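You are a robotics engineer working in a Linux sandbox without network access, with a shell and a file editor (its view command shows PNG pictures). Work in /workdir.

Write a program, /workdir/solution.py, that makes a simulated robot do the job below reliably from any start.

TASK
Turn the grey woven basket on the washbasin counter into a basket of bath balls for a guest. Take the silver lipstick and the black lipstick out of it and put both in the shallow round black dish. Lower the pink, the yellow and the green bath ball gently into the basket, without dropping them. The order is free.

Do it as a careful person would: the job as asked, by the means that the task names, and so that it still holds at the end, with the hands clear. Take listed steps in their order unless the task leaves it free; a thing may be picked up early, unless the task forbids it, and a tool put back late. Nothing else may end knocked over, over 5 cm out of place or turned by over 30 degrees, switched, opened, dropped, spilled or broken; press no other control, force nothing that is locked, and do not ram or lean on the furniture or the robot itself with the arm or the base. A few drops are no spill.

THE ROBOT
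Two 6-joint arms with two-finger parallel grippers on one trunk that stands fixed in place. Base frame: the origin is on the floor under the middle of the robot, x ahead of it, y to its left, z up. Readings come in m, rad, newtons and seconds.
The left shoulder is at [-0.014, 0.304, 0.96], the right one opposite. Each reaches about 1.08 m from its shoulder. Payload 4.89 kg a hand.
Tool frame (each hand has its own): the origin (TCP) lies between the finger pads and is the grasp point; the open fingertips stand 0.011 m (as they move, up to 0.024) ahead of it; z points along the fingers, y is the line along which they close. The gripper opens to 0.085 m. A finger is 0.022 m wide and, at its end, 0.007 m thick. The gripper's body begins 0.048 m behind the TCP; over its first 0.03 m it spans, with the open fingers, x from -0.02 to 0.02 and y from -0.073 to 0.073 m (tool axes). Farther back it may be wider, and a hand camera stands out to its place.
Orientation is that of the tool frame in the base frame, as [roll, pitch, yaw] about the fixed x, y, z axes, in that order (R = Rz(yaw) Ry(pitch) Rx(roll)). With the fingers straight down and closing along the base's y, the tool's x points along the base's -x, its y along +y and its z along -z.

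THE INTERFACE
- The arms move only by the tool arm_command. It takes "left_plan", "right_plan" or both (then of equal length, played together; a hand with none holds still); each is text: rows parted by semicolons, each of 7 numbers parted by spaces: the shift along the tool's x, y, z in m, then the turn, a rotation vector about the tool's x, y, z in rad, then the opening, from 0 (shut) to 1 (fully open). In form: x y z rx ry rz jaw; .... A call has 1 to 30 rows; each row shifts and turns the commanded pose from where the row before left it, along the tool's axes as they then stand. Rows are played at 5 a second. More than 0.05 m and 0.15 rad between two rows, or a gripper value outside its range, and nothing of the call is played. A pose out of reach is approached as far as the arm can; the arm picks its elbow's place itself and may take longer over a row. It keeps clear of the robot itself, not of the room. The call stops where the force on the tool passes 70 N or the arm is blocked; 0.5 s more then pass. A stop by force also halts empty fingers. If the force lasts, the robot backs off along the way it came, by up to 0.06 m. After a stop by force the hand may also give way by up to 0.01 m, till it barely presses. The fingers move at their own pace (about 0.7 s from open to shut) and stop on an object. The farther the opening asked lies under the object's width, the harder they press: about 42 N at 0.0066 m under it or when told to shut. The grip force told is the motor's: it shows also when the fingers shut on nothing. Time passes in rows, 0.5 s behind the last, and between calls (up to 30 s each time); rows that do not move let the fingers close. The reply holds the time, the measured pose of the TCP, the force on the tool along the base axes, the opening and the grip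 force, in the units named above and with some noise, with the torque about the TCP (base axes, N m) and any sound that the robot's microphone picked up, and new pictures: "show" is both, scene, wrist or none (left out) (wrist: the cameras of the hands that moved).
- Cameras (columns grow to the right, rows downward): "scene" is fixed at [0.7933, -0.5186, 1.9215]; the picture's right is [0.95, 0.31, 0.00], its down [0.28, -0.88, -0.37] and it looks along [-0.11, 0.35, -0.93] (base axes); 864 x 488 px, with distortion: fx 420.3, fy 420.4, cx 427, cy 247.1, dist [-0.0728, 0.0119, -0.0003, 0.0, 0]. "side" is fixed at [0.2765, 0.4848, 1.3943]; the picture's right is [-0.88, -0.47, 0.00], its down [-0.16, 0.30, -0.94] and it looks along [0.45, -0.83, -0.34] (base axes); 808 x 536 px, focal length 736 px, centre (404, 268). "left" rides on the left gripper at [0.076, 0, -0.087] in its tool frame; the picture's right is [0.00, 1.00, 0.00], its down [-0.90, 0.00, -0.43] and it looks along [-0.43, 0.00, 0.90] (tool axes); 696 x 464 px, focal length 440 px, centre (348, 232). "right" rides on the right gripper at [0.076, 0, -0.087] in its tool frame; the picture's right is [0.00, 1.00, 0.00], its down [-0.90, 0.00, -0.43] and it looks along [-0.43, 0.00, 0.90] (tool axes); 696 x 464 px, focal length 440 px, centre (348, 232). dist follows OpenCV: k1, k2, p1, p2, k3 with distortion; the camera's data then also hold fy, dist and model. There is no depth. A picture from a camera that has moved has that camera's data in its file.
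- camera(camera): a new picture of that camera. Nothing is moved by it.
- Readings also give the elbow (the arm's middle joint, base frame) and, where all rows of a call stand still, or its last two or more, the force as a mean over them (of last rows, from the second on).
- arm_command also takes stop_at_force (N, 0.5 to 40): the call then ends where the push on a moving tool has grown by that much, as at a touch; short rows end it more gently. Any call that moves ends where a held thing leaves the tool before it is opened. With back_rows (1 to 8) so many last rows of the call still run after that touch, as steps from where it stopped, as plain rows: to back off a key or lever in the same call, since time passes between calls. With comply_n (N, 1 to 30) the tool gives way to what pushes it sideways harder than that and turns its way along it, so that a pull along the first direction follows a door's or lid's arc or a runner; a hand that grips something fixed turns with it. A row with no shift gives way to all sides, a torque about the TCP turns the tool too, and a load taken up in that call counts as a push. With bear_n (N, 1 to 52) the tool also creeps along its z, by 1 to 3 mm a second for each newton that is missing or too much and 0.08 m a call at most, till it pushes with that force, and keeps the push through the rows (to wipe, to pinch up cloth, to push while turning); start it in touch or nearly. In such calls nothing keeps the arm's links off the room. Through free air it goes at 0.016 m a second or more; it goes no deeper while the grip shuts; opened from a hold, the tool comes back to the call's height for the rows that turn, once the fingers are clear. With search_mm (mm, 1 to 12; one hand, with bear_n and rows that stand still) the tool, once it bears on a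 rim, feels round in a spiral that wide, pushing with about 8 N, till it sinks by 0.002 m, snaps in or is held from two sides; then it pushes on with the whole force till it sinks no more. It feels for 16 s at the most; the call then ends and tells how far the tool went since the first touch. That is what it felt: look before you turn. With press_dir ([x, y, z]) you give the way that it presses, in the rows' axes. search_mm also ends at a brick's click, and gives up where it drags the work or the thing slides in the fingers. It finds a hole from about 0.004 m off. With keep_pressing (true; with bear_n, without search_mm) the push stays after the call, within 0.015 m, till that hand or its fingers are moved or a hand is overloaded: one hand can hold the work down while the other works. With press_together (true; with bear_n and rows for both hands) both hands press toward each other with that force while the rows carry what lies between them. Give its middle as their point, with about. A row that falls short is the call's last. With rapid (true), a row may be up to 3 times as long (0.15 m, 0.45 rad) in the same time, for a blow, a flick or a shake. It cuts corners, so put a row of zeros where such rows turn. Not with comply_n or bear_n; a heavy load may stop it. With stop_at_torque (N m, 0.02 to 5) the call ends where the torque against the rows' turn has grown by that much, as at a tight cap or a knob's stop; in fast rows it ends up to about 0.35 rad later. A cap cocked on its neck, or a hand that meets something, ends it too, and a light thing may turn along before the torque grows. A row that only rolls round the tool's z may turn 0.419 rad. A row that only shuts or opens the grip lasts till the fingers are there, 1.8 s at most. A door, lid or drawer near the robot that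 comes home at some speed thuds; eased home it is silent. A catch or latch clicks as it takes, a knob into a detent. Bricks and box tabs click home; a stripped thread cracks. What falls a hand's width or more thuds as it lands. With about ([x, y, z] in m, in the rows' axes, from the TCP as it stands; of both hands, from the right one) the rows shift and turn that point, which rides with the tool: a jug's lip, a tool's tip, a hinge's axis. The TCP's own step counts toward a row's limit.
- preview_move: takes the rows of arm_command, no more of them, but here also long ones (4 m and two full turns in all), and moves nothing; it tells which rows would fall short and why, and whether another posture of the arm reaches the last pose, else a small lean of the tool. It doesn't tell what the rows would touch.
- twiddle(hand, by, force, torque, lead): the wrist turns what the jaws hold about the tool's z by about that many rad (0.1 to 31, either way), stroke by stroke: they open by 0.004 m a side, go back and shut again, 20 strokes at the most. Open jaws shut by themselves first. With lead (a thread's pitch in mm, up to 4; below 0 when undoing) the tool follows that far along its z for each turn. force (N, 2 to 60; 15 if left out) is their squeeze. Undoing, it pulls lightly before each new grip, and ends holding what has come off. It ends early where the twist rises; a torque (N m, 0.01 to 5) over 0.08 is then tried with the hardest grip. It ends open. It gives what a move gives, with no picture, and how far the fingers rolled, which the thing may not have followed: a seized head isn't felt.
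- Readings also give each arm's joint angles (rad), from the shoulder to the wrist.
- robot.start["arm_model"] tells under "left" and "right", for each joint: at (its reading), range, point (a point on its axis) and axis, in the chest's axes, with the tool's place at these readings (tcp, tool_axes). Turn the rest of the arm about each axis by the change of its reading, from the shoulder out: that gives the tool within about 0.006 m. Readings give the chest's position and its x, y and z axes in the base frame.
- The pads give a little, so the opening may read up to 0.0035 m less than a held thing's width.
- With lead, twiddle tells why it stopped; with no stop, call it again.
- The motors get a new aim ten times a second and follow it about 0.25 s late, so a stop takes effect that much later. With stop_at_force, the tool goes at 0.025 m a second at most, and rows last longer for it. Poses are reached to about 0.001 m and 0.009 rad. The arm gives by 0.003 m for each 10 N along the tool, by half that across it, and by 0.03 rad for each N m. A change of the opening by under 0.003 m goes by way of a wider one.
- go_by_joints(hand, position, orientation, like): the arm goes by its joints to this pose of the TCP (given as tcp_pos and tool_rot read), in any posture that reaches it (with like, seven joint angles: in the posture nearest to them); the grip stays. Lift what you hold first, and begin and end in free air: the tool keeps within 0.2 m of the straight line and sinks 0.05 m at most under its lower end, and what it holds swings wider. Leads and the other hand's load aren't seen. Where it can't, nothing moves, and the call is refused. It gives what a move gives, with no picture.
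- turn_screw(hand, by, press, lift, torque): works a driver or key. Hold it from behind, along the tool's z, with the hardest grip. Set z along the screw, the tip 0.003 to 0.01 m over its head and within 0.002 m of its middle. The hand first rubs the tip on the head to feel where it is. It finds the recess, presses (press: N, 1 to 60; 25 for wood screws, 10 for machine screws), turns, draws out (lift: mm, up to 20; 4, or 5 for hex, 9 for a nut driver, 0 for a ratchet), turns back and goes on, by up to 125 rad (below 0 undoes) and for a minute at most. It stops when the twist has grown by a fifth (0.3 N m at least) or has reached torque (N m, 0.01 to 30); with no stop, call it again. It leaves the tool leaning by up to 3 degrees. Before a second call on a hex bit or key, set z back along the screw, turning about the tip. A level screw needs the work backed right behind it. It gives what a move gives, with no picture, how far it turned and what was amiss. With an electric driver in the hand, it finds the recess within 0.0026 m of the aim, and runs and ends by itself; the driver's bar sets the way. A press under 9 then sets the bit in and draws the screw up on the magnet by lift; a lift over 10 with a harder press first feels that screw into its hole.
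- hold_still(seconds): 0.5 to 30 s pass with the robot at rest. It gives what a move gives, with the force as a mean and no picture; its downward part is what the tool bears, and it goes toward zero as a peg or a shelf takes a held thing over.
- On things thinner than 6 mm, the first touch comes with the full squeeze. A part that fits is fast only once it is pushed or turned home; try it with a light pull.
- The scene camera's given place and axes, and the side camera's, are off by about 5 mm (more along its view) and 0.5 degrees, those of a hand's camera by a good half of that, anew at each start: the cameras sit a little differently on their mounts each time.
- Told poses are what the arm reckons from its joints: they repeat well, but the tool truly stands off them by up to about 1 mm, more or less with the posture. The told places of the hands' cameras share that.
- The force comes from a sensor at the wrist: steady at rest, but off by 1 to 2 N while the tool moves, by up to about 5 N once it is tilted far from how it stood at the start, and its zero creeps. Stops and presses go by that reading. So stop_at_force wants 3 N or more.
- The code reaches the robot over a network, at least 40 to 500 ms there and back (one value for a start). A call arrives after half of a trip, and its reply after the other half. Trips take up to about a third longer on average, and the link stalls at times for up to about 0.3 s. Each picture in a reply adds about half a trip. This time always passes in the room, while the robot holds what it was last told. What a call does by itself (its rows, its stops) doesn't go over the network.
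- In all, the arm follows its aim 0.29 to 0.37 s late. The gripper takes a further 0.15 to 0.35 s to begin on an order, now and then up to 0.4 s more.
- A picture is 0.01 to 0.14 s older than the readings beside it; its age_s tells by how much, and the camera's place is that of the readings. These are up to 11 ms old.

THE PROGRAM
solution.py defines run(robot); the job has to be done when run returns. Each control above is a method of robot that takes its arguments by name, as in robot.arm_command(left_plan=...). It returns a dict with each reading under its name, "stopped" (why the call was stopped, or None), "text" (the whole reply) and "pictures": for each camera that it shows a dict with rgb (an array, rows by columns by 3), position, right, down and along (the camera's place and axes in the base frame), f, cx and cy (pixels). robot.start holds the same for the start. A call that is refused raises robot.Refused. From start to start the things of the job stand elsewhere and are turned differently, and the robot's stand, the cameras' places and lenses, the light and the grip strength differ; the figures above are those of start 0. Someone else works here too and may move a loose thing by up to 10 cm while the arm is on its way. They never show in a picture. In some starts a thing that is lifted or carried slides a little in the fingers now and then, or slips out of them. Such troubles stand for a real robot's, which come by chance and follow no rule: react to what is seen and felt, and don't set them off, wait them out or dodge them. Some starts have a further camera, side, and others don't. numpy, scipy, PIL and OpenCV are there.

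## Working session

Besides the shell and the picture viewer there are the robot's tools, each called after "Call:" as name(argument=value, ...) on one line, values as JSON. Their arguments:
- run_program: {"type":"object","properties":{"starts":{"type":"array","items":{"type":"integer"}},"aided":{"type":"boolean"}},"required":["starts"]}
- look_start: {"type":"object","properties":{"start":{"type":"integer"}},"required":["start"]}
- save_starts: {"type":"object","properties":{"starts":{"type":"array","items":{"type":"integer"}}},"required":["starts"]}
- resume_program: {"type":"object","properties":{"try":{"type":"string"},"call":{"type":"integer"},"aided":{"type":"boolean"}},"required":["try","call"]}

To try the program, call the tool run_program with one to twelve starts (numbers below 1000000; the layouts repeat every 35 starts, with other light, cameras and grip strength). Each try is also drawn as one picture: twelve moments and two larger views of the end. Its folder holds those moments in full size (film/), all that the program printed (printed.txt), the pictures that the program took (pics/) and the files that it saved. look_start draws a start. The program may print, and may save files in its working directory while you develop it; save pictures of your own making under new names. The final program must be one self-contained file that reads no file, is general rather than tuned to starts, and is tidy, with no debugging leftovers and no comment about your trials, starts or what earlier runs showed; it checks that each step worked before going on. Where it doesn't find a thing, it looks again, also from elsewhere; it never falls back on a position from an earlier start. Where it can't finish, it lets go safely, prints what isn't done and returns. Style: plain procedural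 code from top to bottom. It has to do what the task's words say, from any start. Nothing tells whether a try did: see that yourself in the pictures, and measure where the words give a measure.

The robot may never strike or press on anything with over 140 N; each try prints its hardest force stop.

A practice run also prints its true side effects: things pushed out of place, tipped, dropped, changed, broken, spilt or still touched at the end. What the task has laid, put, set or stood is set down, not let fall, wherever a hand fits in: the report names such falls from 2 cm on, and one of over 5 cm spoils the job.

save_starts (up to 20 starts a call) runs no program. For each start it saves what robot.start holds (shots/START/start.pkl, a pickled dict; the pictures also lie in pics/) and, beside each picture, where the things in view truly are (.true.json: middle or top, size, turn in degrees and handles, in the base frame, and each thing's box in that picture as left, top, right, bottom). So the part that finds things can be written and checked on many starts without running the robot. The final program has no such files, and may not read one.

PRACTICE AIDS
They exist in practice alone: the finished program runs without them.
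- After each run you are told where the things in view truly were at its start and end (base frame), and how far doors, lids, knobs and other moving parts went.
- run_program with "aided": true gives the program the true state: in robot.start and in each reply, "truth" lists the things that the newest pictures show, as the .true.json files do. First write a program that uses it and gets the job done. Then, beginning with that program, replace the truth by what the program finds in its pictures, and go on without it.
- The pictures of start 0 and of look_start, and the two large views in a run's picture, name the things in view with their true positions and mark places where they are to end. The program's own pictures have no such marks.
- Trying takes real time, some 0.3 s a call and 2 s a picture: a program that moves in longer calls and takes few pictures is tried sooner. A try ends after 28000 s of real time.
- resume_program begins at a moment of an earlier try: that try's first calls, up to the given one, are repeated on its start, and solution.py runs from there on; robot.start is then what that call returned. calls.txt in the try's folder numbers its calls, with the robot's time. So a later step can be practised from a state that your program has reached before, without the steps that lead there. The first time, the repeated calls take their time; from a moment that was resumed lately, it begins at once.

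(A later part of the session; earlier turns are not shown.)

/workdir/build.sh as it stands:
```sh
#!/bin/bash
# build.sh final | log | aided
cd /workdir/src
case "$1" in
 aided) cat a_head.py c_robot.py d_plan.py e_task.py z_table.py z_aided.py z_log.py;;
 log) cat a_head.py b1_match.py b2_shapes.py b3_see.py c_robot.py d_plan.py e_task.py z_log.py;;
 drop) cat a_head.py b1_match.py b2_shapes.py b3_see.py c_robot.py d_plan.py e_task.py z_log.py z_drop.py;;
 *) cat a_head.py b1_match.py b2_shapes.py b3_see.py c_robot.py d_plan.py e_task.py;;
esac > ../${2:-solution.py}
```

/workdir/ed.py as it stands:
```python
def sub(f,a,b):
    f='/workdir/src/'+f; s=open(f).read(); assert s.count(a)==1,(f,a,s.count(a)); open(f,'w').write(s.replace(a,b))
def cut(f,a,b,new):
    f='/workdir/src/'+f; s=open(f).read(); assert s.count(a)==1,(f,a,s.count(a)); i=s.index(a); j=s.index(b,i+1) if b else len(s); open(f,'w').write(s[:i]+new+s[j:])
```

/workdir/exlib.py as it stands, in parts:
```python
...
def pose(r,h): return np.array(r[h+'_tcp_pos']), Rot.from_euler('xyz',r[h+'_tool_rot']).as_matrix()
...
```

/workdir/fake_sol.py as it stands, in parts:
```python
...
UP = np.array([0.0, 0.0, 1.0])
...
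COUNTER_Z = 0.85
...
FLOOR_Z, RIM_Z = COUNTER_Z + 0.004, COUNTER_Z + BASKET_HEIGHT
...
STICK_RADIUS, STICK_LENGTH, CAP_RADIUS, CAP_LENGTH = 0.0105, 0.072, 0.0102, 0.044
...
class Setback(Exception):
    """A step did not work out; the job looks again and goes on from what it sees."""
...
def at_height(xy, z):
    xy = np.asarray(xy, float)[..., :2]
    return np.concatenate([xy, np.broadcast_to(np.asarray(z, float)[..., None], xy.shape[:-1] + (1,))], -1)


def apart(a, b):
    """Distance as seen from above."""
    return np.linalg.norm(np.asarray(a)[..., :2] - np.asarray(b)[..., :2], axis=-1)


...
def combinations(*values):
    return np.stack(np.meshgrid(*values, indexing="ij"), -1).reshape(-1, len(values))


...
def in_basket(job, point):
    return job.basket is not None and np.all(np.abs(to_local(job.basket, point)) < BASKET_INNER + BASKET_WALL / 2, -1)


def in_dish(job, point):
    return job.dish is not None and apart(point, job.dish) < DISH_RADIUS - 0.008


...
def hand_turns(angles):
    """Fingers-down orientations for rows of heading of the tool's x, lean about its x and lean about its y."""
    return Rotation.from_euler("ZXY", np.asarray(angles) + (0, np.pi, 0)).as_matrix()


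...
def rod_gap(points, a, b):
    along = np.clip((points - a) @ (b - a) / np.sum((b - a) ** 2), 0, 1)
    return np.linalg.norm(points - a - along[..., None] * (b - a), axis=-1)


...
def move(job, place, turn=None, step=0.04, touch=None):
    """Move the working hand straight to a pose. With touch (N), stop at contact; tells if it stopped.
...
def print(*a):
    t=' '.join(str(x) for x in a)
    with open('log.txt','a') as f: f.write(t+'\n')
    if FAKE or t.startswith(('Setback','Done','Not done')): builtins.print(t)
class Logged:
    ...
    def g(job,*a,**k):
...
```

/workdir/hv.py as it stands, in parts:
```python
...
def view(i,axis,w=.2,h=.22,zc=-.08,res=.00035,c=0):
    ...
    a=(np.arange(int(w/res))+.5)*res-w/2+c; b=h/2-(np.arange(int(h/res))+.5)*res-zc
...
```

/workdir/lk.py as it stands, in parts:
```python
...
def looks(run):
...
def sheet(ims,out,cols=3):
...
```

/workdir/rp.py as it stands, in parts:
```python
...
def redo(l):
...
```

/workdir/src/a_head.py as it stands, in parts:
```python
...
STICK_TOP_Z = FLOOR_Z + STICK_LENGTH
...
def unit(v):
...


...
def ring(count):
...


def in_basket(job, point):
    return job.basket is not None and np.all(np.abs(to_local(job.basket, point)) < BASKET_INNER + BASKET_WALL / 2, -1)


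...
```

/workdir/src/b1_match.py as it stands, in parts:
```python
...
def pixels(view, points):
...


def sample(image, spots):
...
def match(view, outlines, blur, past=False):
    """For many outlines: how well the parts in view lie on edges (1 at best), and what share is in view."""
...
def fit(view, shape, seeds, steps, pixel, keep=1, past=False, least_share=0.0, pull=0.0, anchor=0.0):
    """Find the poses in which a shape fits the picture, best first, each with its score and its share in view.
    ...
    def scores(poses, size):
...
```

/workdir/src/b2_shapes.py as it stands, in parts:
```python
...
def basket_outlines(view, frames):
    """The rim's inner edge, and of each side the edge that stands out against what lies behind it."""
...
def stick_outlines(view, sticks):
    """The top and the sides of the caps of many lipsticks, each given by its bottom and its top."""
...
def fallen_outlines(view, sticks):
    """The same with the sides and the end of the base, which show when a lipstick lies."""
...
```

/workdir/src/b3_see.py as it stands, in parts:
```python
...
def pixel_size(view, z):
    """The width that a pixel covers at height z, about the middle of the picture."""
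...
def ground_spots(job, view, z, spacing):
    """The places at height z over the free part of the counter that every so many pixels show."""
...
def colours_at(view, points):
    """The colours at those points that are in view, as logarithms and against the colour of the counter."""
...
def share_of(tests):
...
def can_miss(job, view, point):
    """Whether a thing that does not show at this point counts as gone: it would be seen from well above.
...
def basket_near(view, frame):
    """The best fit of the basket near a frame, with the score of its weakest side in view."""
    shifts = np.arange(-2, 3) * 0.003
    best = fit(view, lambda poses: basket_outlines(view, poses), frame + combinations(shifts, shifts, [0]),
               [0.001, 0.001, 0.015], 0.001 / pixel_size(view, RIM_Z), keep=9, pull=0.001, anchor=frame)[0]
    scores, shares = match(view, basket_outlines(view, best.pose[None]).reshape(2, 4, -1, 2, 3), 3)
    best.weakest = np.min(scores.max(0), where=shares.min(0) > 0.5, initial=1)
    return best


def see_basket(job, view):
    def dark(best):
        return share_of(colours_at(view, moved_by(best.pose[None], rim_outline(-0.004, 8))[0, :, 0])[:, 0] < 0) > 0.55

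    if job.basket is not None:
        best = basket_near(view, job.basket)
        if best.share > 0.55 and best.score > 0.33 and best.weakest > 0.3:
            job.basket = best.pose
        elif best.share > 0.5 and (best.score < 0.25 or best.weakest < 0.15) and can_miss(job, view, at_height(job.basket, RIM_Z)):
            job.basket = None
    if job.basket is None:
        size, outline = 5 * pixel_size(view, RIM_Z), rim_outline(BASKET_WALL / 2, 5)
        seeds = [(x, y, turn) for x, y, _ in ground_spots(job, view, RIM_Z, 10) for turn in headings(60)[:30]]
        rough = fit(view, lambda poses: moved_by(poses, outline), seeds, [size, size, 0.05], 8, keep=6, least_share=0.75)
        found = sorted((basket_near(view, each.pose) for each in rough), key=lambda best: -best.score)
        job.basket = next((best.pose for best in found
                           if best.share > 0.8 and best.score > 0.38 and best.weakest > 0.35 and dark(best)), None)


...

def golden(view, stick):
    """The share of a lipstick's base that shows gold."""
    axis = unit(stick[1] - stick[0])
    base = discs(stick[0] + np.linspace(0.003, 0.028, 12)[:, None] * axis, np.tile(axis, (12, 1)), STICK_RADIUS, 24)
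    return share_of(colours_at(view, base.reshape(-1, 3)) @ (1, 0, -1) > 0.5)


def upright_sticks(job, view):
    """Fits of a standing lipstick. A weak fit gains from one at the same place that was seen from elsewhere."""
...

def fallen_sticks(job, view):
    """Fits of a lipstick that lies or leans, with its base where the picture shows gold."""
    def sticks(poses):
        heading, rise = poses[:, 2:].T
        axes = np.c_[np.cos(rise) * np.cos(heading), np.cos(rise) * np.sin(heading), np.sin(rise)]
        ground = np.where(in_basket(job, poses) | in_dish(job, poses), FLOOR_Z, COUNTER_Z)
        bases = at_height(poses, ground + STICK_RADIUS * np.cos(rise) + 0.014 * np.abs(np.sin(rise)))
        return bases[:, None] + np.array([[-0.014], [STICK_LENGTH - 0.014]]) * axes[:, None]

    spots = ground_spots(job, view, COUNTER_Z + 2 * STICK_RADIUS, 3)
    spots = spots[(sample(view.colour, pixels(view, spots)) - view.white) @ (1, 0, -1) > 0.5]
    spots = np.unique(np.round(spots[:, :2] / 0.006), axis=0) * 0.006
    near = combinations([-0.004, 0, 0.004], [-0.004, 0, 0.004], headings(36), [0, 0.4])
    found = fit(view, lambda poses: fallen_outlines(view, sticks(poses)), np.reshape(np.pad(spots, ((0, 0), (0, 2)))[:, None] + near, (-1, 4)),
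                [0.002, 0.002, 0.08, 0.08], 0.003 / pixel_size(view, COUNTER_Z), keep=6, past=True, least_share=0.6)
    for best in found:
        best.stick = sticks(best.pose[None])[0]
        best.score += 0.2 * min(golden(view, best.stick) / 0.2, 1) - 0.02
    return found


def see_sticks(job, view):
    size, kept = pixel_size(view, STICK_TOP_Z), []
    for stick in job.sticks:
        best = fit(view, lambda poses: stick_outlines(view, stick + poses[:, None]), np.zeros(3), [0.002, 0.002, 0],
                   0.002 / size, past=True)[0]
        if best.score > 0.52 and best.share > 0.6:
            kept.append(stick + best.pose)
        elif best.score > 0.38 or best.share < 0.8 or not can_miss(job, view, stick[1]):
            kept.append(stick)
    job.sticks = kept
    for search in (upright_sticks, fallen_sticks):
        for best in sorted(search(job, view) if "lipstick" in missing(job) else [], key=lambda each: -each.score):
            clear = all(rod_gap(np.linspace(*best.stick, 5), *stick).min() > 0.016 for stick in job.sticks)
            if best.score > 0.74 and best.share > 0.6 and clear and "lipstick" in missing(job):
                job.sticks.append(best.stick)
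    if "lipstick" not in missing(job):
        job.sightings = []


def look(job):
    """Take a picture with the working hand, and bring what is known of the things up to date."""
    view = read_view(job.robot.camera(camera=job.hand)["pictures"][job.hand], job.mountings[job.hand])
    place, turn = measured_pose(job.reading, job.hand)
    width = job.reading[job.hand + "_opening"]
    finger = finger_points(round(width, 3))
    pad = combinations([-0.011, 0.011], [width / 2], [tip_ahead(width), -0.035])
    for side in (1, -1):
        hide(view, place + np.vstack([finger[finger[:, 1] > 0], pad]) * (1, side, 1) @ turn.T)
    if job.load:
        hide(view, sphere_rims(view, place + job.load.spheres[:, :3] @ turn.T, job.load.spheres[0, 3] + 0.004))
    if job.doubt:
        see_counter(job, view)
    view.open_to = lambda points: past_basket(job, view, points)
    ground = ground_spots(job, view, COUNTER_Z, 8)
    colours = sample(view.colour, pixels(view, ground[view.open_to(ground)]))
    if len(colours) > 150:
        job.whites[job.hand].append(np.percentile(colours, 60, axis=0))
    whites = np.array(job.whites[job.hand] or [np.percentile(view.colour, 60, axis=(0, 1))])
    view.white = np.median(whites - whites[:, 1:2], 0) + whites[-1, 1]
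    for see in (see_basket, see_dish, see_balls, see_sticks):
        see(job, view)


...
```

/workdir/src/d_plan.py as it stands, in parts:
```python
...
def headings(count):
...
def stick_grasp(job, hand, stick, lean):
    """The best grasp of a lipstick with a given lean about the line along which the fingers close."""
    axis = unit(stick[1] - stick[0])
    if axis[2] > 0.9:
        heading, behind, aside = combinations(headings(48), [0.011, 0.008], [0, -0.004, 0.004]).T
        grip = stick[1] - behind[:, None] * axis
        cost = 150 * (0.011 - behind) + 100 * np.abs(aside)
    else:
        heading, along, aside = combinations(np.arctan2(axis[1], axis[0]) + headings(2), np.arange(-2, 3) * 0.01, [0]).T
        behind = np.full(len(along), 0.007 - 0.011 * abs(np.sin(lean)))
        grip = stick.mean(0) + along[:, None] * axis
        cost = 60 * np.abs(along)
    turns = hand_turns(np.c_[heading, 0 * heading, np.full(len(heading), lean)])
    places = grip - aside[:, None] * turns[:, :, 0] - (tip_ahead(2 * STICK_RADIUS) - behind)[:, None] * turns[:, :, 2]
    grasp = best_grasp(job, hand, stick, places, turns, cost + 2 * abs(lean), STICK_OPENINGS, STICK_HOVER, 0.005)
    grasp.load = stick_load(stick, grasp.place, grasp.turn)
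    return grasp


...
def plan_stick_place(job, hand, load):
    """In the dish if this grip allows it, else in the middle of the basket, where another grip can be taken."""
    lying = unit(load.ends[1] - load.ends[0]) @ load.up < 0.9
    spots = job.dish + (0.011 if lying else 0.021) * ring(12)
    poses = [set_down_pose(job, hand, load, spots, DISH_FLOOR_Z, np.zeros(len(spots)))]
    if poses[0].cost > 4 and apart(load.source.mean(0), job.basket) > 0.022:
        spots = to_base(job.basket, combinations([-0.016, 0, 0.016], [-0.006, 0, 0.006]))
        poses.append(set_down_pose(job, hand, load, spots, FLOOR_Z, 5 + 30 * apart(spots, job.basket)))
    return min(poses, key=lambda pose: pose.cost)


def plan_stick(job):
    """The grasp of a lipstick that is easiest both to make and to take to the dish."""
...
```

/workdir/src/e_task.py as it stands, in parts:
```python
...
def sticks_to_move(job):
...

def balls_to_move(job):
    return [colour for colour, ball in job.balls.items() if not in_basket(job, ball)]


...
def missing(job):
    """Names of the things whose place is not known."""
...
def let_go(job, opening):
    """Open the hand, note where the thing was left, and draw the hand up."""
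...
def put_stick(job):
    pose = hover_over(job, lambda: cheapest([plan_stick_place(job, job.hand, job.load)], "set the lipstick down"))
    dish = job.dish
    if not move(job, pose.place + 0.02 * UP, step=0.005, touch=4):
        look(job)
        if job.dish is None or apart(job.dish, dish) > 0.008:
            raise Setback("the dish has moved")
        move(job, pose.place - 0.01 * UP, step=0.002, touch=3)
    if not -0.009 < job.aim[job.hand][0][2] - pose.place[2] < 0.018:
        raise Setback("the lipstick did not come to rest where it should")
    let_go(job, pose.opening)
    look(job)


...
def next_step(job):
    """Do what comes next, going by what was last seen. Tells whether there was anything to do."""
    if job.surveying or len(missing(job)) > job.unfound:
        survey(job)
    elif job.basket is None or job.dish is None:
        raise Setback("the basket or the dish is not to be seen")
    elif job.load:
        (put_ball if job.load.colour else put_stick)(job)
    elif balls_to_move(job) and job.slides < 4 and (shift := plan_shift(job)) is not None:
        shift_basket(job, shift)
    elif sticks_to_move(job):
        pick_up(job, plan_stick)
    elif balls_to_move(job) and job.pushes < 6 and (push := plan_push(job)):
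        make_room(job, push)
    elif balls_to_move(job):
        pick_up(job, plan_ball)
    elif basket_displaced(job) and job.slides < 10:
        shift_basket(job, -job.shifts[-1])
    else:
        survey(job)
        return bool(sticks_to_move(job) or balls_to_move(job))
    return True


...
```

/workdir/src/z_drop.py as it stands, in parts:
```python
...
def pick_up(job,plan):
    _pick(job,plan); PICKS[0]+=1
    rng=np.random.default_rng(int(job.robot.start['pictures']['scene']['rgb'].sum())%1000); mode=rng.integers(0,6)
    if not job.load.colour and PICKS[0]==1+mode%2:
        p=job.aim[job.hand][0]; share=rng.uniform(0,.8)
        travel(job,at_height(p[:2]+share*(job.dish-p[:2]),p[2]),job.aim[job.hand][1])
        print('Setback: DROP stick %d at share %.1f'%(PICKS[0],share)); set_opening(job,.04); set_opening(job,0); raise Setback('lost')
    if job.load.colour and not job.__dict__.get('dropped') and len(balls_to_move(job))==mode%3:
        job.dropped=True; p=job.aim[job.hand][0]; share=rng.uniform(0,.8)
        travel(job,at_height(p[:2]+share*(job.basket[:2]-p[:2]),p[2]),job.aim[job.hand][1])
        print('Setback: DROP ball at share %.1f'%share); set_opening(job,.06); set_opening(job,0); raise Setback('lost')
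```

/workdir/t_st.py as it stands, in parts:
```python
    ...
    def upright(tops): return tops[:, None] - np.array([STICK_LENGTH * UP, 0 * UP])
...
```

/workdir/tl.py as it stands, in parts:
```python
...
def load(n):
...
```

View /workdir/v/lk.png

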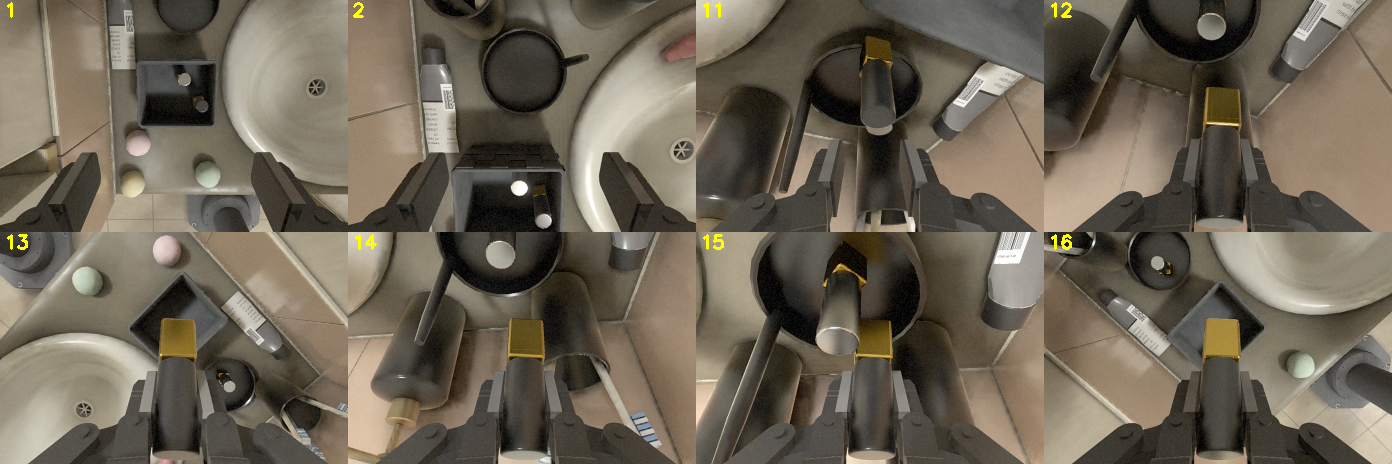

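View /workdir/v/a.png

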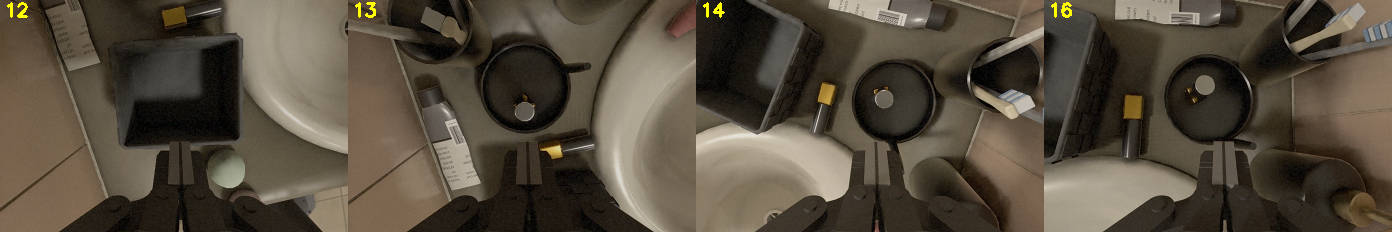

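```bash
cd /workdir && cat > t_bk.py <<'EOF'
import sys, glob, os, time
sys.argv=sys.argv[:1]
exec(open('rp.py').read().split("if __name__")[0])
out=[]
def see_basket(job,view):
    bk=[t for t in cur[2]['truth'] or [] if 'woven' in t['name']]
    if job.basket is None or not bk: return
    best=basket_near(view,job.basket); old=match(view,basket_outlines(view,job.basket[None]),1.6)[0][0]
    sides=match(view, basket_outlines(view, best.pose[None]).reshape(2, 4, -1, 2, 3), 3)[1].min(0)
    if best.share > 0.55 and best.score > 0.33 and best.weakest > 0.3:
        out.append((best.share,sides.min(),best.score,old,1e3*apart(job.basket,bk[0]['centre']),1e3*apart(best.pose,bk[0]['centre']),1e3*apart(best.pose,job.basket),cur[0][9:],cur[1]))
see_dish=see_balls=see_sticks=lambda j,v:None
for run in sorted(glob.glob('runs/01[345]*/looks.pkl')):
    run=run.split('/')[1]; L=lk.looks(run)
    for i,l in list(enumerate(L))[1:]:
        cur=(run,i,l); redo(l)
A=np.array([o[:7] for o in out])
for lo,hi in ((0,.1),(.1,.3),(.3,.6),(.6,1.1)):
    m=(A[:,1]>=lo)&(A[:,1]<hi); print(lo,hi,m.sum(),'before',np.percentile(A[m,4],[50,90,100]),'after',np.percentile(A[m,5],[50,90,100]))
for o in out:
    if o[5]>3.2 or o[1]<.3 and o[6]>2.5: print(*['%.2f'%x for x in o[:7]],*o[7:])
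EOF
python t_bk.py
```

```text
0 0.1 73 before [1.4 2.5 4.1] after [1.5 2.8 4.6]
0.1 0.3 64 before [1.4 2.2 4. ] after [1.2 2.1 4.6]
0.3 0.6 65 before [1.5 2.8 9. ] after [1.5 2.6 4. ]
0.6 1.1 106 before [1.2 2.8 4.6] after [1.3 2.4 4.3]
0.74 0.00 0.53 0.09 1.17 1.71 2.85 28 3
0.58 0.00 0.44 0.37 2.35 3.47 1.23 28 9
0.80 0.18 0.55 0.45 2.23 1.41 2.50 28 23
0.85 0.33 0.55 0.34 1.28 3.33 3.26 28 44
0.87 0.67 0.69 0.65 3.33 4.30 1.27 28 45
0.78 0.08 0.62 0.10 1.86 0.99 2.74 4 5
0.72 0.34 0.64 0.20 1.89 3.47 2.02 4 11
0.65 0.19 0.78 0.35 3.47 0.98 2.50 4 16
0.71 0.29 0.64 0.23 1.48 1.19 2.67 4 20
0.67 0.19 0.65 0.13 1.59 1.65 3.13 43 15
0.63 0.09 0.68 0.45 1.90 1.02 2.56 43 23
1.00 1.00 0.74 0.68 2.29 3.21 1.06 43 28
0.89 0.59 0.53 0.06 2.66 3.96 3.12 45 10
0.67 0.19 0.62 0.28 3.96 1.42 3.64 45 15
0.65 0.28 0.57 0.29 1.77 2.64 4.35 46 25
0.77 0.37 0.58 0.37 0.75 3.29 3.82 47 35
0.58 0.00 0.65 0.23 2.14 4.05 5.37 48 3
0.73 0.00 0.67 0.33 4.05 1.32 4.03 48 4
0.65 0.00 0.56 0.10 1.19 1.65 2.80 48 21
0.66 0.00 0.60 0.38 0.41 4.55 4.47 50 2
0.65 0.20 0.60 0.16 2.32 4.64 3.97 53 12
0.59 0.00 0.70 0.39 1.42 2.96 4.30 53 18
0.63 0.00 0.56 0.19 2.96 2.65 5.43 53 19
0.59 0.00 0.71 0.50 1.05 3.27 4.03 53 33
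0.57 0.00 0.66 0.60 0.36 3.68 3.40 54 14
```

```bash
cd /workdir && cat > /tmp/e1.py <<'EOF'
from ed import *
sub('b3_see.py','''    """The best fit of the basket near a frame, with the score of its weakest side in view."""''','''    """The best fit of the basket near a frame, the score of its weakest side in view, and whether all sides show."""''')
sub('b3_see.py','''    best.weakest = np.min(scores.max(0), where=shares.min(0) > 0.5, initial=1)
''','''    best.weakest, best.whole = np.min(scores.max(0), where=shares.min(0) > 0.5, initial=1), shares.min() > 0.25
''')
sub('b3_see.py','''            job.basket = best.pose
        elif best.share > 0.5 and (best.score < 0.25''','''            trust = 1.0 if best.whole or apart(best.pose, job.basket) > 0.006 else 0.4
            job.basket = job.basket + trust * (best.pose - job.basket)
        elif best.share > 0.5 and (best.score < 0.25''')
sub('d_plan.py','''        heading, behind, aside = combinations(headings(48), [0.011, 0.008], [0, -0.004, 0.004]).T
''','''        heading, side_lean, behind, aside = combinations(headings(48), [0], [0.011, 0.008], [0, -0.004, 0.004]).T
''')
cut('d_plan.py','''        heading, along, aside = combinations(np.arctan2(axis[1]''','''    places = grip - aside''','''        heading, side_lean, along, aside = combinations(
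            np.arctan2(axis[1], axis[0]) + headings(2), np.arange(-4, 5) * 0.1, np.arange(-3, 4) * 0.008, [0]).T
        behind = 0.007 - 0.011 * abs(np.sin(lean)) - 0.018 * np.abs(side_lean)
        grip = stick.mean(0) + along[:, None] * axis
        cost = 60 * np.abs(along) + 4 * np.abs(side_lean) + np.where(behind > -0.0025, 0, np.inf)
    turns = hand_turns(np.c_[heading, side_lean, np.full(len(heading), lean)])
''')
cut('e_task.py','''    dish = job.dish
''','''    let_go(job, pose.opening)''','''    dish = job.dish
    touched = move(job, pose.place + 0.02 * UP, step=0.005, touch=4)
    if not touched:
        look(job)
        if job.dish is None or apart(job.dish, dish) > 0.008:
            raise Setback("the dish has moved")
        touched = move(job, pose.place - (0.01 + 0.008 * len(job.failed_poses)) * UP, step=0.002, touch=3)
    if not touched or job.aim[job.hand][0][2] > pose.place[2] + 0.018:
        raise Setback("the lipstick did not come to rest where it should")
''')
sub('e_task.py','''    elif sticks_to_move(job):
''','''    elif sticks_to_move(job) and not (len(job.failed_poses) > 3 and balls_to_move(job) and not sticks_in_basket(job)):
''')
sub('e_task.py','''def balls_to_move(job):''','''def sticks_in_basket(job):
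    return any(in_basket(job, stick.mean(0)) for stick in job.sticks)


def balls_to_move(job):''')
EOF
PYTHONPATH=. python /tmp/e1.py; cat > t_dbg.py <<'EOF'
import sys
sys.argv=sys.argv[:1]
exec(open('rp.py').read().split("if __name__")[0])
L=lk.looks('015_start54')
for i in (11,13,14,16):
    l=L[i]; job=redo(l); print(i,[ (s*1e3).round().tolist() for s in sticks_to_move(job)],[(t['centre'],t['yaw']) for t in l['truth'] if t['name']=='lipstick'])
    try: g=plan_stick(job); print(g.place,np.degrees(Rotation.from_matrix(g.turn).as_euler('ZXY')),g.cost)
    except Setback as e:
        print(e)
        s=sticks_to_move(job)
        if s: print([round(float(stick_grasp(job,'right',s[0],np.radians(a)).cost),1) for a in range(-50,51,10)])
EOF
python t_dbg.py
```

```text
11 [] [([0.912, -0.42, 0.888], -106.0), ([0.833, -0.395, 0.86], 133.0)]
no clear pose to take a lipstick
13 [] [([0.912, -0.42, 0.888], -106.0), ([0.833, -0.395, 0.86], 133.0)]
no clear pose to take a lipstick
14 [] [([0.912, -0.42, 0.888], -106.0), ([0.833, -0.395, 0.86], 133.0)]
no clear pose to take a lipstick
16 [] [([0.912, -0.42, 0.888], -106.0), ([0.833, -0.395, 0.86], 133.0)]
no clear pose to take a lipstick
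```

```bash
cd /workdir && grep -v '^#\|freedom' runs/015_start54/log.txt | sed -n '/DROP/,$p' | cut -c1-100 | head -32; cat > t_dbg.py <<'EOF'
import sys
sys.argv=sys.argv[:1]
exec(open('rp.py').read().split("if __name__")[0])
L=lk.looks('015_start54')
def see_sticks(job,view):
    f=fallen_sticks(job,view); print(cur,[(round(float(b.score),2),round(float(b.share),2),round(golden(view,b.stick),2),(b.stick.mean(0)*1e3).round().tolist(),np.degrees(b.pose[2:]).round().tolist()) for b in f[:2]])
for cur in range(9,len(L)): redo(L[cur])
EOF
python t_dbg.py
```

```text
Setback: DROP stick 2 at share 0.6
== recover 
Setback: lost
== survey
    saw[11] s 2 di 1 s 84 b 1 bk 2 b 2 b 1 s 2 s 94 posts 2 MISSING ['lipstick']  0.8s
    saw[12] s 2 di 1 s 84 b 1 bk 0 b 2 b 1 s 94 s 2 posts 2 MISSING ['lipstick']  1.0s
    saw[13] s 1 di 3 s 84 b 1 bk 0 b 2 b 1 s 1 s 93 posts 2 MISSING ['lipstick']  0.7s
    saw[14] s 2 di 2 s 83 b 1 bk 4 b 2 b 1 s 2 s 92 posts 2 MISSING ['lipstick']  0.9s
    saw[15] s 2 di 3 s 83 b 1 bk 2 b 2 b 1 s 92 s 2 posts 2 MISSING ['lipstick']  1.2s
    saw[16] s 1 di 2 s 83 b 1 bk 2 b 2 b 1 s 1 s 92 posts 2 MISSING ['lipstick']  1.1s
    saw[17] s 1 di 2 s 83 b 1 bk 3 b 1 b 1 s 92 s 1 posts 2 MISSING ['lipstick']  0.7s
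    saw[18] s 2 di 3 s 2 b 1 bk 2 b 1 b 1 s 15 s 2 posts 2   1.3s
== pick_up plan_stick
== recover 
Setback: no clear pose to take a lipstick
== survey
    saw[19] s 2 di 1 s 2 b 1 bk 2 b 1 b 2 s 2 s 15 posts 2   0.3s
== pick_up plan_stick
== recover 
Setback: no clear pose to take a lipstick
== survey
    saw[20] s 2 di 6 s 3 b 1 bk 2 b 1 b 3 s 2 s 13 posts 2   0.3s
== pick_up plan_stick
== recover 
Setback: no clear pose to take a lipstick
== survey
    saw[21] s 1 di 2 s 3 b 2 bk 2 b 1 b 2 s 1 s 13 posts 2   0.3s
== pick_up plan_stick
== recover 
Setback: no clear pose to take a lipstick
== survey
    saw[22] s 2 di 1 s 85 b 2 bk 0 b 1 b 2 s 2 s 94 posts 2 MISSING ['lipstick']  0.9s
9 [(0.53, 1.0, np.float64(0.23), [933.0, -429.0, 866.0], [339.0, 2.0]), (0.51, 1.0, np.float64(0.24), [927.0, -429.0, 864.0], [329.0, -5.0])]
10 [(0.32, 0.67, np.float64(0.0), [888.0, -397.0, 859.0], [235.0, -9.0]), (0.32, 0.75, np.float64(0.0), [901.0, -402.0, 873.0], [219.0, 21.0])]
11 [(0.73, 1.0, np.float64(0.8), [836.0, -401.0, 865.0], [226.0, 8.0]), (0.73, 1.0, np.float64(0.8), [836.0, -401.0, 865.0], [226.0, 8.0])]
12 [(0.74, 0.62, np.float64(0.74), [837.0, -400.0, 867.0], [224.0, 11.0]), (0.73, 0.6, np.float64(0.73), [836.0, -400.0, 869.0], [225.0, 15.0])]
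13 [(0.59, 0.74, np.float64(0.12), [844.0, -405.0, 871.0], [225.0, 17.0]), (0.59, 0.74, np.float64(0.12), [844.0, -405.0, 871.0], [225.0, 17.0])]
14 [(0.65, 1.0, np.float64(0.96), [833.0, -397.0, 868.0], [226.0, 13.0]), (0.64, 1.0, np.float64(0.96), [833.0, -397.0, 870.0], [226.0, 16.0])]
15 [(0.72, 0.67, np.float64(0.71), [833.0, -388.0, 878.0], [204.0, 31.0]), (0.72, 0.67, np.float64(0.71), [833.0, -388.0, 878.0], [204.0, 31.0])]
16 [(0.62, 1.0, np.float64(0.83), [833.0, -396.0, 860.0], [222.0, -1.0]), (0.59, 1.0, np.float64(0.79), [832.0, -395.0, 864.0], [228.0, 6.0])]
17 [(0.24, 0.83, np.float64(0.03), [750.0, -118.0, 864.0], [180.0, 6.0]), (0.21, 0.9, np.float64(0.03), [746.0, -121.0, 876.0], [185.0, 28.0])]
18 [(0.83, 0.72, np.float64(0.97), [831.0, -395.0, 863.0], [222.0, 3.0]), (0.82, 0.72, np.float64(0.95), [831.0, -396.0, 863.0], [223.0, 4.0])]
19 [(0.79, 0.75, np.float64(0.77), [835.0, -398.0, 867.0], [223.0, 11.0]), (0.78, 0.75, np.float64(0.78), [835.0, -397.0, 867.0], [223.0, 11.0])]
20 [(0.68, 1.0, np.float64(0.65), [834.0, -402.0, 860.0], [225.0, -5.0]), (0.68, 1.0, np.float64(0.65), [834.0, -402.0, 860.0], [225.0, -5.0])]
21 [(0.78, 1.0, np.float64(0.71), [835.0, -401.0, 864.0], [224.0, 6.0]), (0.78, 1.0, np.float64(0.71), [835.0, -401.0, 864.0], [224.0, 6.0])]
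22 [(0.64, 1.0, np.float64(0.9), [866.0, -371.0, 860.0], [35.0, -1.0]), (0.63, 1.0, np.float64(0.85), [829.0, -393.0, 866.0], [209.0, 9.0])]
23 [(0.6, 0.74, np.float64(0.83), [830.0, -393.0, 869.0], [214.0, 14.0]), (0.6, 0.74, np.float64(0.83), [830.0, -393.0, 869.0], [214.0, 14.0])]
24 [(0.45, 1.0, np.float64(0.0), [1013.0, -343.0, 860.0], [136.0, -0.0]), (0.44, 1.0, np.float64(0.0), [1013.0, -343.0, 860.0], [136.0, -0.0])]
25 [(0.76, 0.79, np.float64(0.84), [830.0, -395.0, 860.0], [228.0, -1.0]), (0.76, 0.79, np.float64(0.86), [830.0, -395.0, 860.0], [228.0, -1.0])]
26 [(0.76, 1.0, np.float64(0.81), [836.0, -400.0, 868.0], [225.0, 12.0]), (0.75, 1.0, np.float64(0.8), [836.0, -401.0, 864.0], [226.0, 6.0])]
27 [(0.71, 1.0, np.float64(0.67), [831.0, -397.0, 860.0], [224.0, 0.0]), (0.71, 1.0, np.float64(0.75), [836.0, -392.0, 859.0], [223.0, -10.0])]
28 [(0.85, 1.0, np.float64(0.78), [835.0, -397.0, 867.0], [221.0, 11.0]), (0.85, 1.0, np.float64(0.78), [835.0, -397.0, 867.0], [221.0, 11.0])]
```

```bash
cd /workdir && cat > /tmp/e1.py <<'EOF'
from ed import *
cut('b3_see.py','def fallen_sticks(job, view):','def see_sticks(','''def fallen_sticks(job, view):
    """Fits of a lying lipstick, with its base where the picture shows gold."""
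    def sticks(poses):
        axes = at_height(np.c_[np.cos(poses[:, 2]), np.sin(poses[:, 2])], 0)
        bases = at_height(poses, np.where(in_basket(job, poses) | in_dish(job, poses), FLOOR_Z, COUNTER_Z) + STICK_RADIUS)
        return bases[:, None] + np.array([[-0.014], [STICK_LENGTH - 0.014]]) * axes[:, None]

    spots = ground_spots(job, view, COUNTER_Z + 2 * STICK_RADIUS, 3)
    spots = spots[is_gold(sample(view.colour, pixels(view, spots)) - view.white)]
    spots = np.unique(np.round(spots / 0.004), axis=0) * 0.004
    seeds = [(x, y, heading) for x, y, _ in spots for heading in headings(48)]
    found = fit(view, lambda poses: fallen_outlines(view, sticks(poses)), seeds, [0.002, 0.002, 0.06],
                0.003 / pixel_size(view, COUNTER_Z), keep=8, past=True, least_share=0.6)
    for best in found:
        best.stick = sticks(best.pose[None])[0]
        best.score += 0.45 * golden(view, best.stick) - 0.05
    return found


''')
sub('b3_see.py','''def golden(view, stick):''','''def is_gold(colours):
    return colours[:, 0] - colours[:, 2] > 0.5


def golden(view, stick):''')
sub('b3_see.py','''share_of(colours_at(view, base.reshape(-1, 3)) @ (1, 0, -1) > 0.5)''','''share_of(is_gold(colours_at(view, base.reshape(-1, 3))))''')
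sub('b3_see.py','''        elif best.score > 0.38 or best.share < 0.8 or not can_miss(job, view, stick[1]):''','''        elif best.score > 0.38 or best.share < 0.8 or golden(view, stick) > 0.5 or not can_miss(job, view, stick[1]):''')
EOF
PYTHONPATH=. python /tmp/e1.py; cat > t_dbg.py <<'EOF'
import sys
sys.argv=sys.argv[:1]
exec(open('rp.py').read().split("if __name__")[0])
L=lk.looks('015_start54'); real=see_sticks; o=[]
def see_sticks(job,view):
    b=max(fallen_sticks(job,view),key=lambda b:b.score,default=None)
    if b: o.append('%d:%.2f/%.0fmm/%.0f'%(cur,b.score,1e3*apart(b.stick.mean(0),(.833,-.395)),np.degrees(b.pose[2])))
for cur in range(11,len(L)): redo(L[cur])
print(*o); see_sticks=real
job=redo(L[16]); s=sticks_to_move(job); print(s)
if s: print([round(float(stick_grasp(job,'right',s[0],np.radians(a)).cost),1) for a in range(-50,51,10)])
EOF
python t_dbg.py; python t_fall.py
```

```text
11:0.84/7mm/228 12:0.91/1mm/223 13:0.64/6mm/222 14:0.87/2mm/223 15:0.83/3mm/218 16:0.75/2mm/222 17:0.14/293mm/189 18:1.02/2mm/223 19:0.90/5mm/223 20:0.81/6mm/225 21:0.86/7mm/225 22:0.82/41mm/36 23:0.73/3mm/223 24:0.41/187mm/136 25:0.90/2mm/223 26:0.85/7mm/229 27:0.79/3mm/224 28:0.97/3mm/231
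[array([[ 0.9, -0.4,  0.9],
       [ 0.8, -0.4,  0.9]])]
[inf, 4.0, 3.1, 2.6, 2.5, 2.4, 2.3, 2.4, 2.9, 3.7, 5.7]
98 [0.1 0.2 0.3]
[(0.47, '014_start46', 3), (0.47, '014_start45', 13), (0.5, '014_start40', 11), (0.5, '014_start44', 3), (0.51, '014_start44', 7), (0.53, '014_start48', 3), (0.54, '014_start46', 9), (0.55, '013_start4', 7)]
```

```bash
cd /workdir && cat > /tmp/e1.py <<'EOF'
from ed import *
cut('b3_see.py','def see_sticks(job, view):','def look(job):','''def see_sticks(job, view):
    def good(found):
        found = sorted(found, key=lambda best: -best.score)
        return [best.stick for best in found if best.score > 0.74 and best.share > 0.6]

    def touching(a, b):
        return rod_gap(np.linspace(*a, 5), *b).min() < 0.016

    wanted = "lipstick" in missing(job) or not all(map(stands, job.sticks))
    fallen, kept = good(fallen_sticks(job, view)) if wanted else [], []
    for stick in job.sticks:
        best = fit(view, lambda poses: stick_outlines(view, stick + poses[:, None]), np.zeros(3), [0.002, 0.002, 0],
                   0.002 / pixel_size(view, STICK_TOP_Z), past=True)[0]
        if not stands(stick) and (anew := [each for each in fallen if touching(each, stick)]):
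            kept.append(anew[0])
        elif best.score > 0.52 and best.share > 0.6:
            kept.append(stick + best.pose)
        elif best.score > 0.38 or best.share < 0.8 or golden(view, stick) > 0.5 or not can_miss(job, view, stick[1]):
            kept.append(stick)
    job.sticks = kept
    for stick in fallen + good(upright_sticks(job, view)) if "lipstick" in missing(job) else []:
        if "lipstick" in missing(job) and not any(touching(stick, other) for other in job.sticks):
            job.sticks.append(stick)
    if "lipstick" not in missing(job):
        job.sightings = []


''')
sub('a_head.py','''def in_basket(job, point):''','''def stands(stick):
    """Whether a lipstick, given by its bottom and its top, is upright."""
    return stick[1, 2] - stick[0, 2] > 0.9 * STICK_LENGTH


def in_basket(job, point):''')
sub('d_plan.py','''    if axis[2] > 0.9:''','''    if stands(stick):''')
sub('d_plan.py','''    lying = unit(load.ends[1] - load.ends[0]) @ load.up < 0.9
    spots = job.dish + (0.011 if lying else 0.021) * ring(12)''','''    spots = job.dish + (0.021 if stands(load.source) else 0.011) * ring(12)''')
EOF
PYTHONPATH=. python /tmp/e1.py; sed -i 's/    if job.load.colour and not job.__dict__/    if 0 and job.load.colour and not job.__dict__/' src/z_drop.py; ./build.sh drop
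```

```text
(no output)
```

Call:
run_program(starts=[54,55,56,57], aided=true)

```text
start 54: the program ran to its end; ended at 192 s after 90 calls; force stops 0; side effects: none; picture: runs/016_start54/film.png
truly, at the start (base frame, m): lipstick middle [0.795, -0.279, 0.887], turned 44.0 degrees; ring dish middle [0.92, -0.437, 0.912], turned -135.0 degrees; lipstick middle [0.844, -0.299, 0.887], turned 44.0 degrees; bath fizzer middle [0.627, -0.209, 0.874], turned 54.0 degrees; woven basket middle [0.798, -0.306, 0.894], turned 34.0 degrees; bath fizzer middle [0.738, -0.107, 0.874], turned 117.0 degrees; bath fizzer middle [0.686, -0.247, 0.874], turned -135.0 degrees
truly, at the end (base frame, m): lipstick middle [0.91, -0.418, 0.888], turned -106.0 degrees; ring dish middle [0.92, -0.437, 0.912], turned -135.0 degrees; lipstick middle [0.785, -0.314, 0.864], turned 30.0 degrees; bath fizzer middle [0.627, -0.209, 0.874], turned 54.0 degrees; woven basket middle [0.801, -0.306, 0.894], turned 35.0 degrees; bath fizzer middle [0.738, -0.107, 0.874], turned 117.0 degrees; bath fizzer middle [0.686, -0.247, 0.874], turned -135.0 degrees
truly, parts that move: spray trigger turns from 0 (shut) to 22 (open) degrees: -0 at the start, -0 to -0 on the way, -0 at the end; soap dispenser pump slides from 0 (shut) to 14 (open) mm: -0 at the start, -0 to -0 on the way, -0 at the end
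Setback: DROP stick 2 at share 0.6
Setback: lost
Setback: no clear pose to take a lipstick
Setback: no clear pose to take a lipstick
Setback: no clear pose to take a lipstick
Setback: no clear pose to take a lipstick
Setback: no clear pose to take a lipstick
Setback: no clear pose to take a lipstick
Setback: no clear pose to take a lipstick
Setback: no clear pose to take a lipstick
Not done: a lipstick is not in the dish; the green bath ball is not in the basket; the pink bath ball is not in the basket; the yellow bath ball is not in the basket

start 55: the program ran to its end; ended at 148 s after 70 calls; force stops 0; side effects: none; picture: runs/016_start55/film.png
truly, at the start (base frame, m): lipstick middle [0.814, -0.317, 0.887], turned 59.0 degrees; ring dish middle [0.92, -0.437, 0.912], turned -135.0 degrees; lipstick middle [0.867, -0.323, 0.887], turned 59.0 degrees; bath fizzer middle [0.804, -0.155, 0.874], turned 74.0 degrees; woven basket middle [0.825, -0.342, 0.894], turned 49.0 degrees; bath fizzer middle [0.66, -0.187, 0.874], turned 39.0 degrees; bath fizzer middle [0.733, -0.29, 0.874], turned 33.0 degrees
truly, at the end (base frame, m): lipstick middle [0.908, -0.419, 0.888], turned -121.0 degrees; ring dish middle [0.92, -0.437, 0.912], turned -135.0 degrees; lipstick middle [0.815, -0.374, 0.864], turned -101.0 degrees; bath fizzer middle [0.804, -0.155, 0.874], turned 74.0 degrees; woven basket middle [0.825, -0.342, 0.894], turned 49.0 degrees; bath fizzer middle [0.66, -0.187, 0.874], turned 39.0 degrees; bath fizzer middle [0.733, -0.29, 0.874], turned 33.0 degrees
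truly, parts that move: soap dispenser pump slides from 0 (shut) to 14 (open) mm: -0 at the start, -0 to -0 on the way, -0 at the end; spray trigger turns from 0 (shut) to 22 (open) degrees: -0 at the start, -0 to -0 on the way, -0 at the end
Setback: DROP stick 2 at share 0.1
Setback: lost
Setback: no clear pose to take a lipstick
Setback: no clear pose to take a lipstick
Setback: no clear pose to take a lipstick
Setback: no clear pose to take a lipstick
Setback: no clear pose to take a lipstick
Setback: no clear pose to take a lipstick
Setback: no clear pose to take a lipstick
Not done: a lipstick is not in the dish; the pink bath ball is not in the basket; the yellow bath ball is not in the basket; the green bath ball is not in the basket

start 56: the program ran to its end; ended at 435 s after 214 calls; force stops 0; side effects: none; picture: runs/016_start56/film.png
truly, at the start (base frame, m): lipstick middle [0.572, -0.555, 0.887], turned 152.0 degrees; ring dish middle [0.708, -0.649, 0.912], turned -135.0 degrees; bath fizzer middle [0.586, -0.375, 0.874], turned -140.0 degrees; woven basket middle [0.596, -0.544, 0.894], turned 142.0 degrees; bath fizzer middle [0.539, -0.303, 0.874], turned 38.0 degrees; bath fizzer middle [0.474, -0.46, 0.874], turned -135.0 degrees; room spray bottle middle [0.627, -0.298, 1.179], turned 155.0 degrees; spray trigger middle [0.639, -0.273, 1.238], turned to -0.0 degrees (shut 0.0, open 22.0); scent refill box middle [0.667, -0.344, 1.169], turned -129.0 degrees; green purge knob middle [0.739, -0.094, 1.352], turned to 0.0 degrees (shut 0.0, open 90.0); candle glass middle [0.711, -0.205, 1.117], turned -135.0 degrees; first aid tin lid middle [0.764, -0.102, 1.155], turned to -0.0 degrees (shut 0.0, open 100.0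); heater stop valve middle [0.749, -0.153, 1.378], turned to 90.0 degrees (shut 0.0, open 90.0); first aid tin middle [0.764, -0.102, 1.111], turned -135.0 degrees; lipstick cap middle [0.575, -0.502, 0.904], turned 152.0 degrees; lipstick cap middle [0.572, -0.555, 0.904], turned 152.0 degrees
truly, at the end (base frame, m): lipstick middle [0.698, -0.633, 0.888], turned -176.0 degrees; ring dish middle [0.708, -0.649, 0.912], turned -135.0 degrees; bath fizzer middle [0.589, -0.519, 0.878], turned -96.0 degrees; woven basket middle [0.595, -0.545, 0.894], turned 142.0 degrees; bath fizzer middle [0.591, -0.574, 0.878], turned 35.0 degrees; bath fizzer middle [0.638, -0.546, 0.878], turned -121.0 degrees; room spray bottle middle [0.627, -0.298, 1.179], turned 155.0 degrees; spray trigger middle [0.639, -0.273, 1.238], turned to -0.0 degrees (shut 0.0, open 22.0); scent refill box middle [0.667, -0.344, 1.169], turned -129.0 degrees; green purge knob middle [0.739, -0.094, 1.352], turned to 0.0 degrees (shut 0.0, open 90.0); candle glass middle [0.711, -0.205, 1.117], turned -135.0 degrees; first aid tin lid middle [0.764, -0.102, 1.155], turned to -0.0 degrees (shut 0.0, open 100.0); heater stop valve middle [0.749, -0.153, 1.378], turned to 90.0 degrees (shut 0.0, open 90.0); first aid tin middle [0.764, -0.102, 1.111], turned -135.0 degrees
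truly, parts that move: spray trigger turns from 0 (shut) to 22 (open) degrees: -0 at the start, -0 to -0 on the way, -0 at the end; green purge knob turns from 0 (shut) to 90 (open) degrees: 0 at the start, 0 to 0 on the way, 0 at the end; first aid tin lid turns from 0 (shut) to 100 (open) degrees: -0 at the start, -0 to -0 on the way, -0 at the end; heater stop valve turns from 0 (shut) to 90 (open) degrees: 90 at the start, 90 to 90 on the way, 90 at the end; soap dispenser pump slides from 0 (shut) to 14 (open) mm: -0 at the start, -0 to -0 on the way, -0 at the end
Setback: DROP stick 2 at share 0.7
Setback: lost
Setback: no clear pose to take a lipstick
Setback: no clear pose to take a lipstick
Setback: no clear pose to take a lipstick
Setback: no clear pose to take a lipstick
Setback: no clear pose to take a lipstick
Setback: no clear pose to take a lipstick
Setback: no clear pose to take a lipstick
Setback: the grip missed
Setback: the grip missed
Setback: no clear pose to take a lipstick
Setback: no clear pose to take a lipstick
Setback: no clear pose to take a lipstick
Setback: no clear pose to take a lipstick
Setback: no clear pose to take a lipstick
Setback: no clear pose to take a lipstick
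Setback: no clear pose to take a lipstick
Setback: no clear pose to take a lipstick
Setback: no clear pose to take a lipstick
Setback: no clear pose to take a lipstick
Setback: no clear pose to take a lipstick
Setback: no clear pose to take a lipstick
Not done: a lipstick is not in the dish

start 57: the program ran to its end; ended at 469 s after 208 calls; force stops 0; side effects: none; picture: runs/016_start57/film.png
truly, at the start (base frame, m): lipstick middle [0.793, -0.372, 0.887], turned -125.0 degrees; ring dish middle [0.885, -0.473, 0.912], turned -135.0 degrees; bath fizzer middle [0.757, -0.23, 0.874], turned -27.0 degrees; woven basket middle [0.785, -0.346, 0.894], turned -135.0 degrees; bath fizzer middle [0.672, -0.195, 0.874], turned -46.0 degrees; bath fizzer middle [0.611, -0.252, 0.874], turned -27.0 degrees; spray trigger middle [0.815, -0.096, 1.238], turned to -0.0 degrees (shut 0.0, open 22.0); room spray bottle middle [0.804, -0.121, 1.179], turned 155.0 degrees
truly, at the end (base frame, m): lipstick middle [0.862, -0.366, 0.86], turned 138.0 degrees; ring dish middle [0.885, -0.473, 0.912], turned -135.0 degrees; lipstick middle [0.874, -0.451, 0.888], turned -70.0 degrees; bath fizzer middle [0.789, -0.369, 0.878], turned 180.0 degrees; woven basket middle [0.785, -0.346, 0.894], turned -135.0 degrees; bath fizzer middle [0.79, -0.319, 0.878], turned 37.0 degrees; bath fizzer middle [0.743, -0.353, 0.878], turned 23.0 degrees; spray trigger middle [0.815, -0.096, 1.238], turned to -0.0 degrees (shut 0.0, open 22.0); room spray bottle middle [0.804, -0.121, 1.179], turned 155.0 degrees
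truly, parts that move: spray trigger turns from 0 (shut) to 22 (open) degrees: -0 at the start, -0 to -0 on the way, -0 at the end; soap dispenser pump slides from 0 (shut) to 14 (open) mm: -0 at the start, -0 to -0 on the way, -0 at the end
Setback: DROP stick 1 at share 0.4
Setback: lost
Setback: no clear pose to take a lipstick
Setback: no clear pose to take a lipstick
Setback: no clear pose to take a lipstick
Setback: no clear pose to take a lipstick
Setback: no clear pose to take a lipstick
Setback: no clear pose to take a lipstick
Setback: no clear pose to take a lipstick
Setback: no clear pose to take a lipstick
Setback: no clear pose to take a lipstick
Setback: no clear pose to take a lipstick
Setback: no clear pose to take a lipstick
Setback: no clear pose to take a lipstick
Setback: no clear pose to take a lipstick
Setback: no clear pose to take a lipstick
Setback: no clear pose to take a lipstick
Setback: no clear pose to take a lipstick
Setback: no clear pose to take a lipstick
Setback: no clear pose to take a lipstick
Setback: no clear pose to take a lipstick
Setback: no clear pose to take a lipstick
Not done: a lipstick is not in the dish
```

```bash
cd /workdir && ./build.sh log; python - <<'EOF'
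import lk, cv2, numpy as np
ims=[]
for run,i in (('016_start54',-3),('016_start55',-3),('016_start56',14),('016_start56',-3),('016_start57',12),('016_start57',-3)):
    L=lk.looks(run); im=L[i]['picture']['rgb']; ims.append(cv2.resize(np.ascontiguousarray(im),None,fx=.6,fy=.6,interpolation=cv2.INTER_AREA)); cv2.putText(ims[-1],'%s %d'%(run[4:],i),(4,16),0,.5,(255,255,0),1)
    if '56' in run: print([(t['centre'],t['yaw'],t.get('tilt')) for t in L[i]['truth'] if t['name']=='lipstick'])
lk.sheet(ims,'v/a.png',3)
EOF
```

```text
[([0.698, -0.633, 0.888], -176.0, 0)]
[([0.698, -0.633, 0.888], -176.0, 0)]
```

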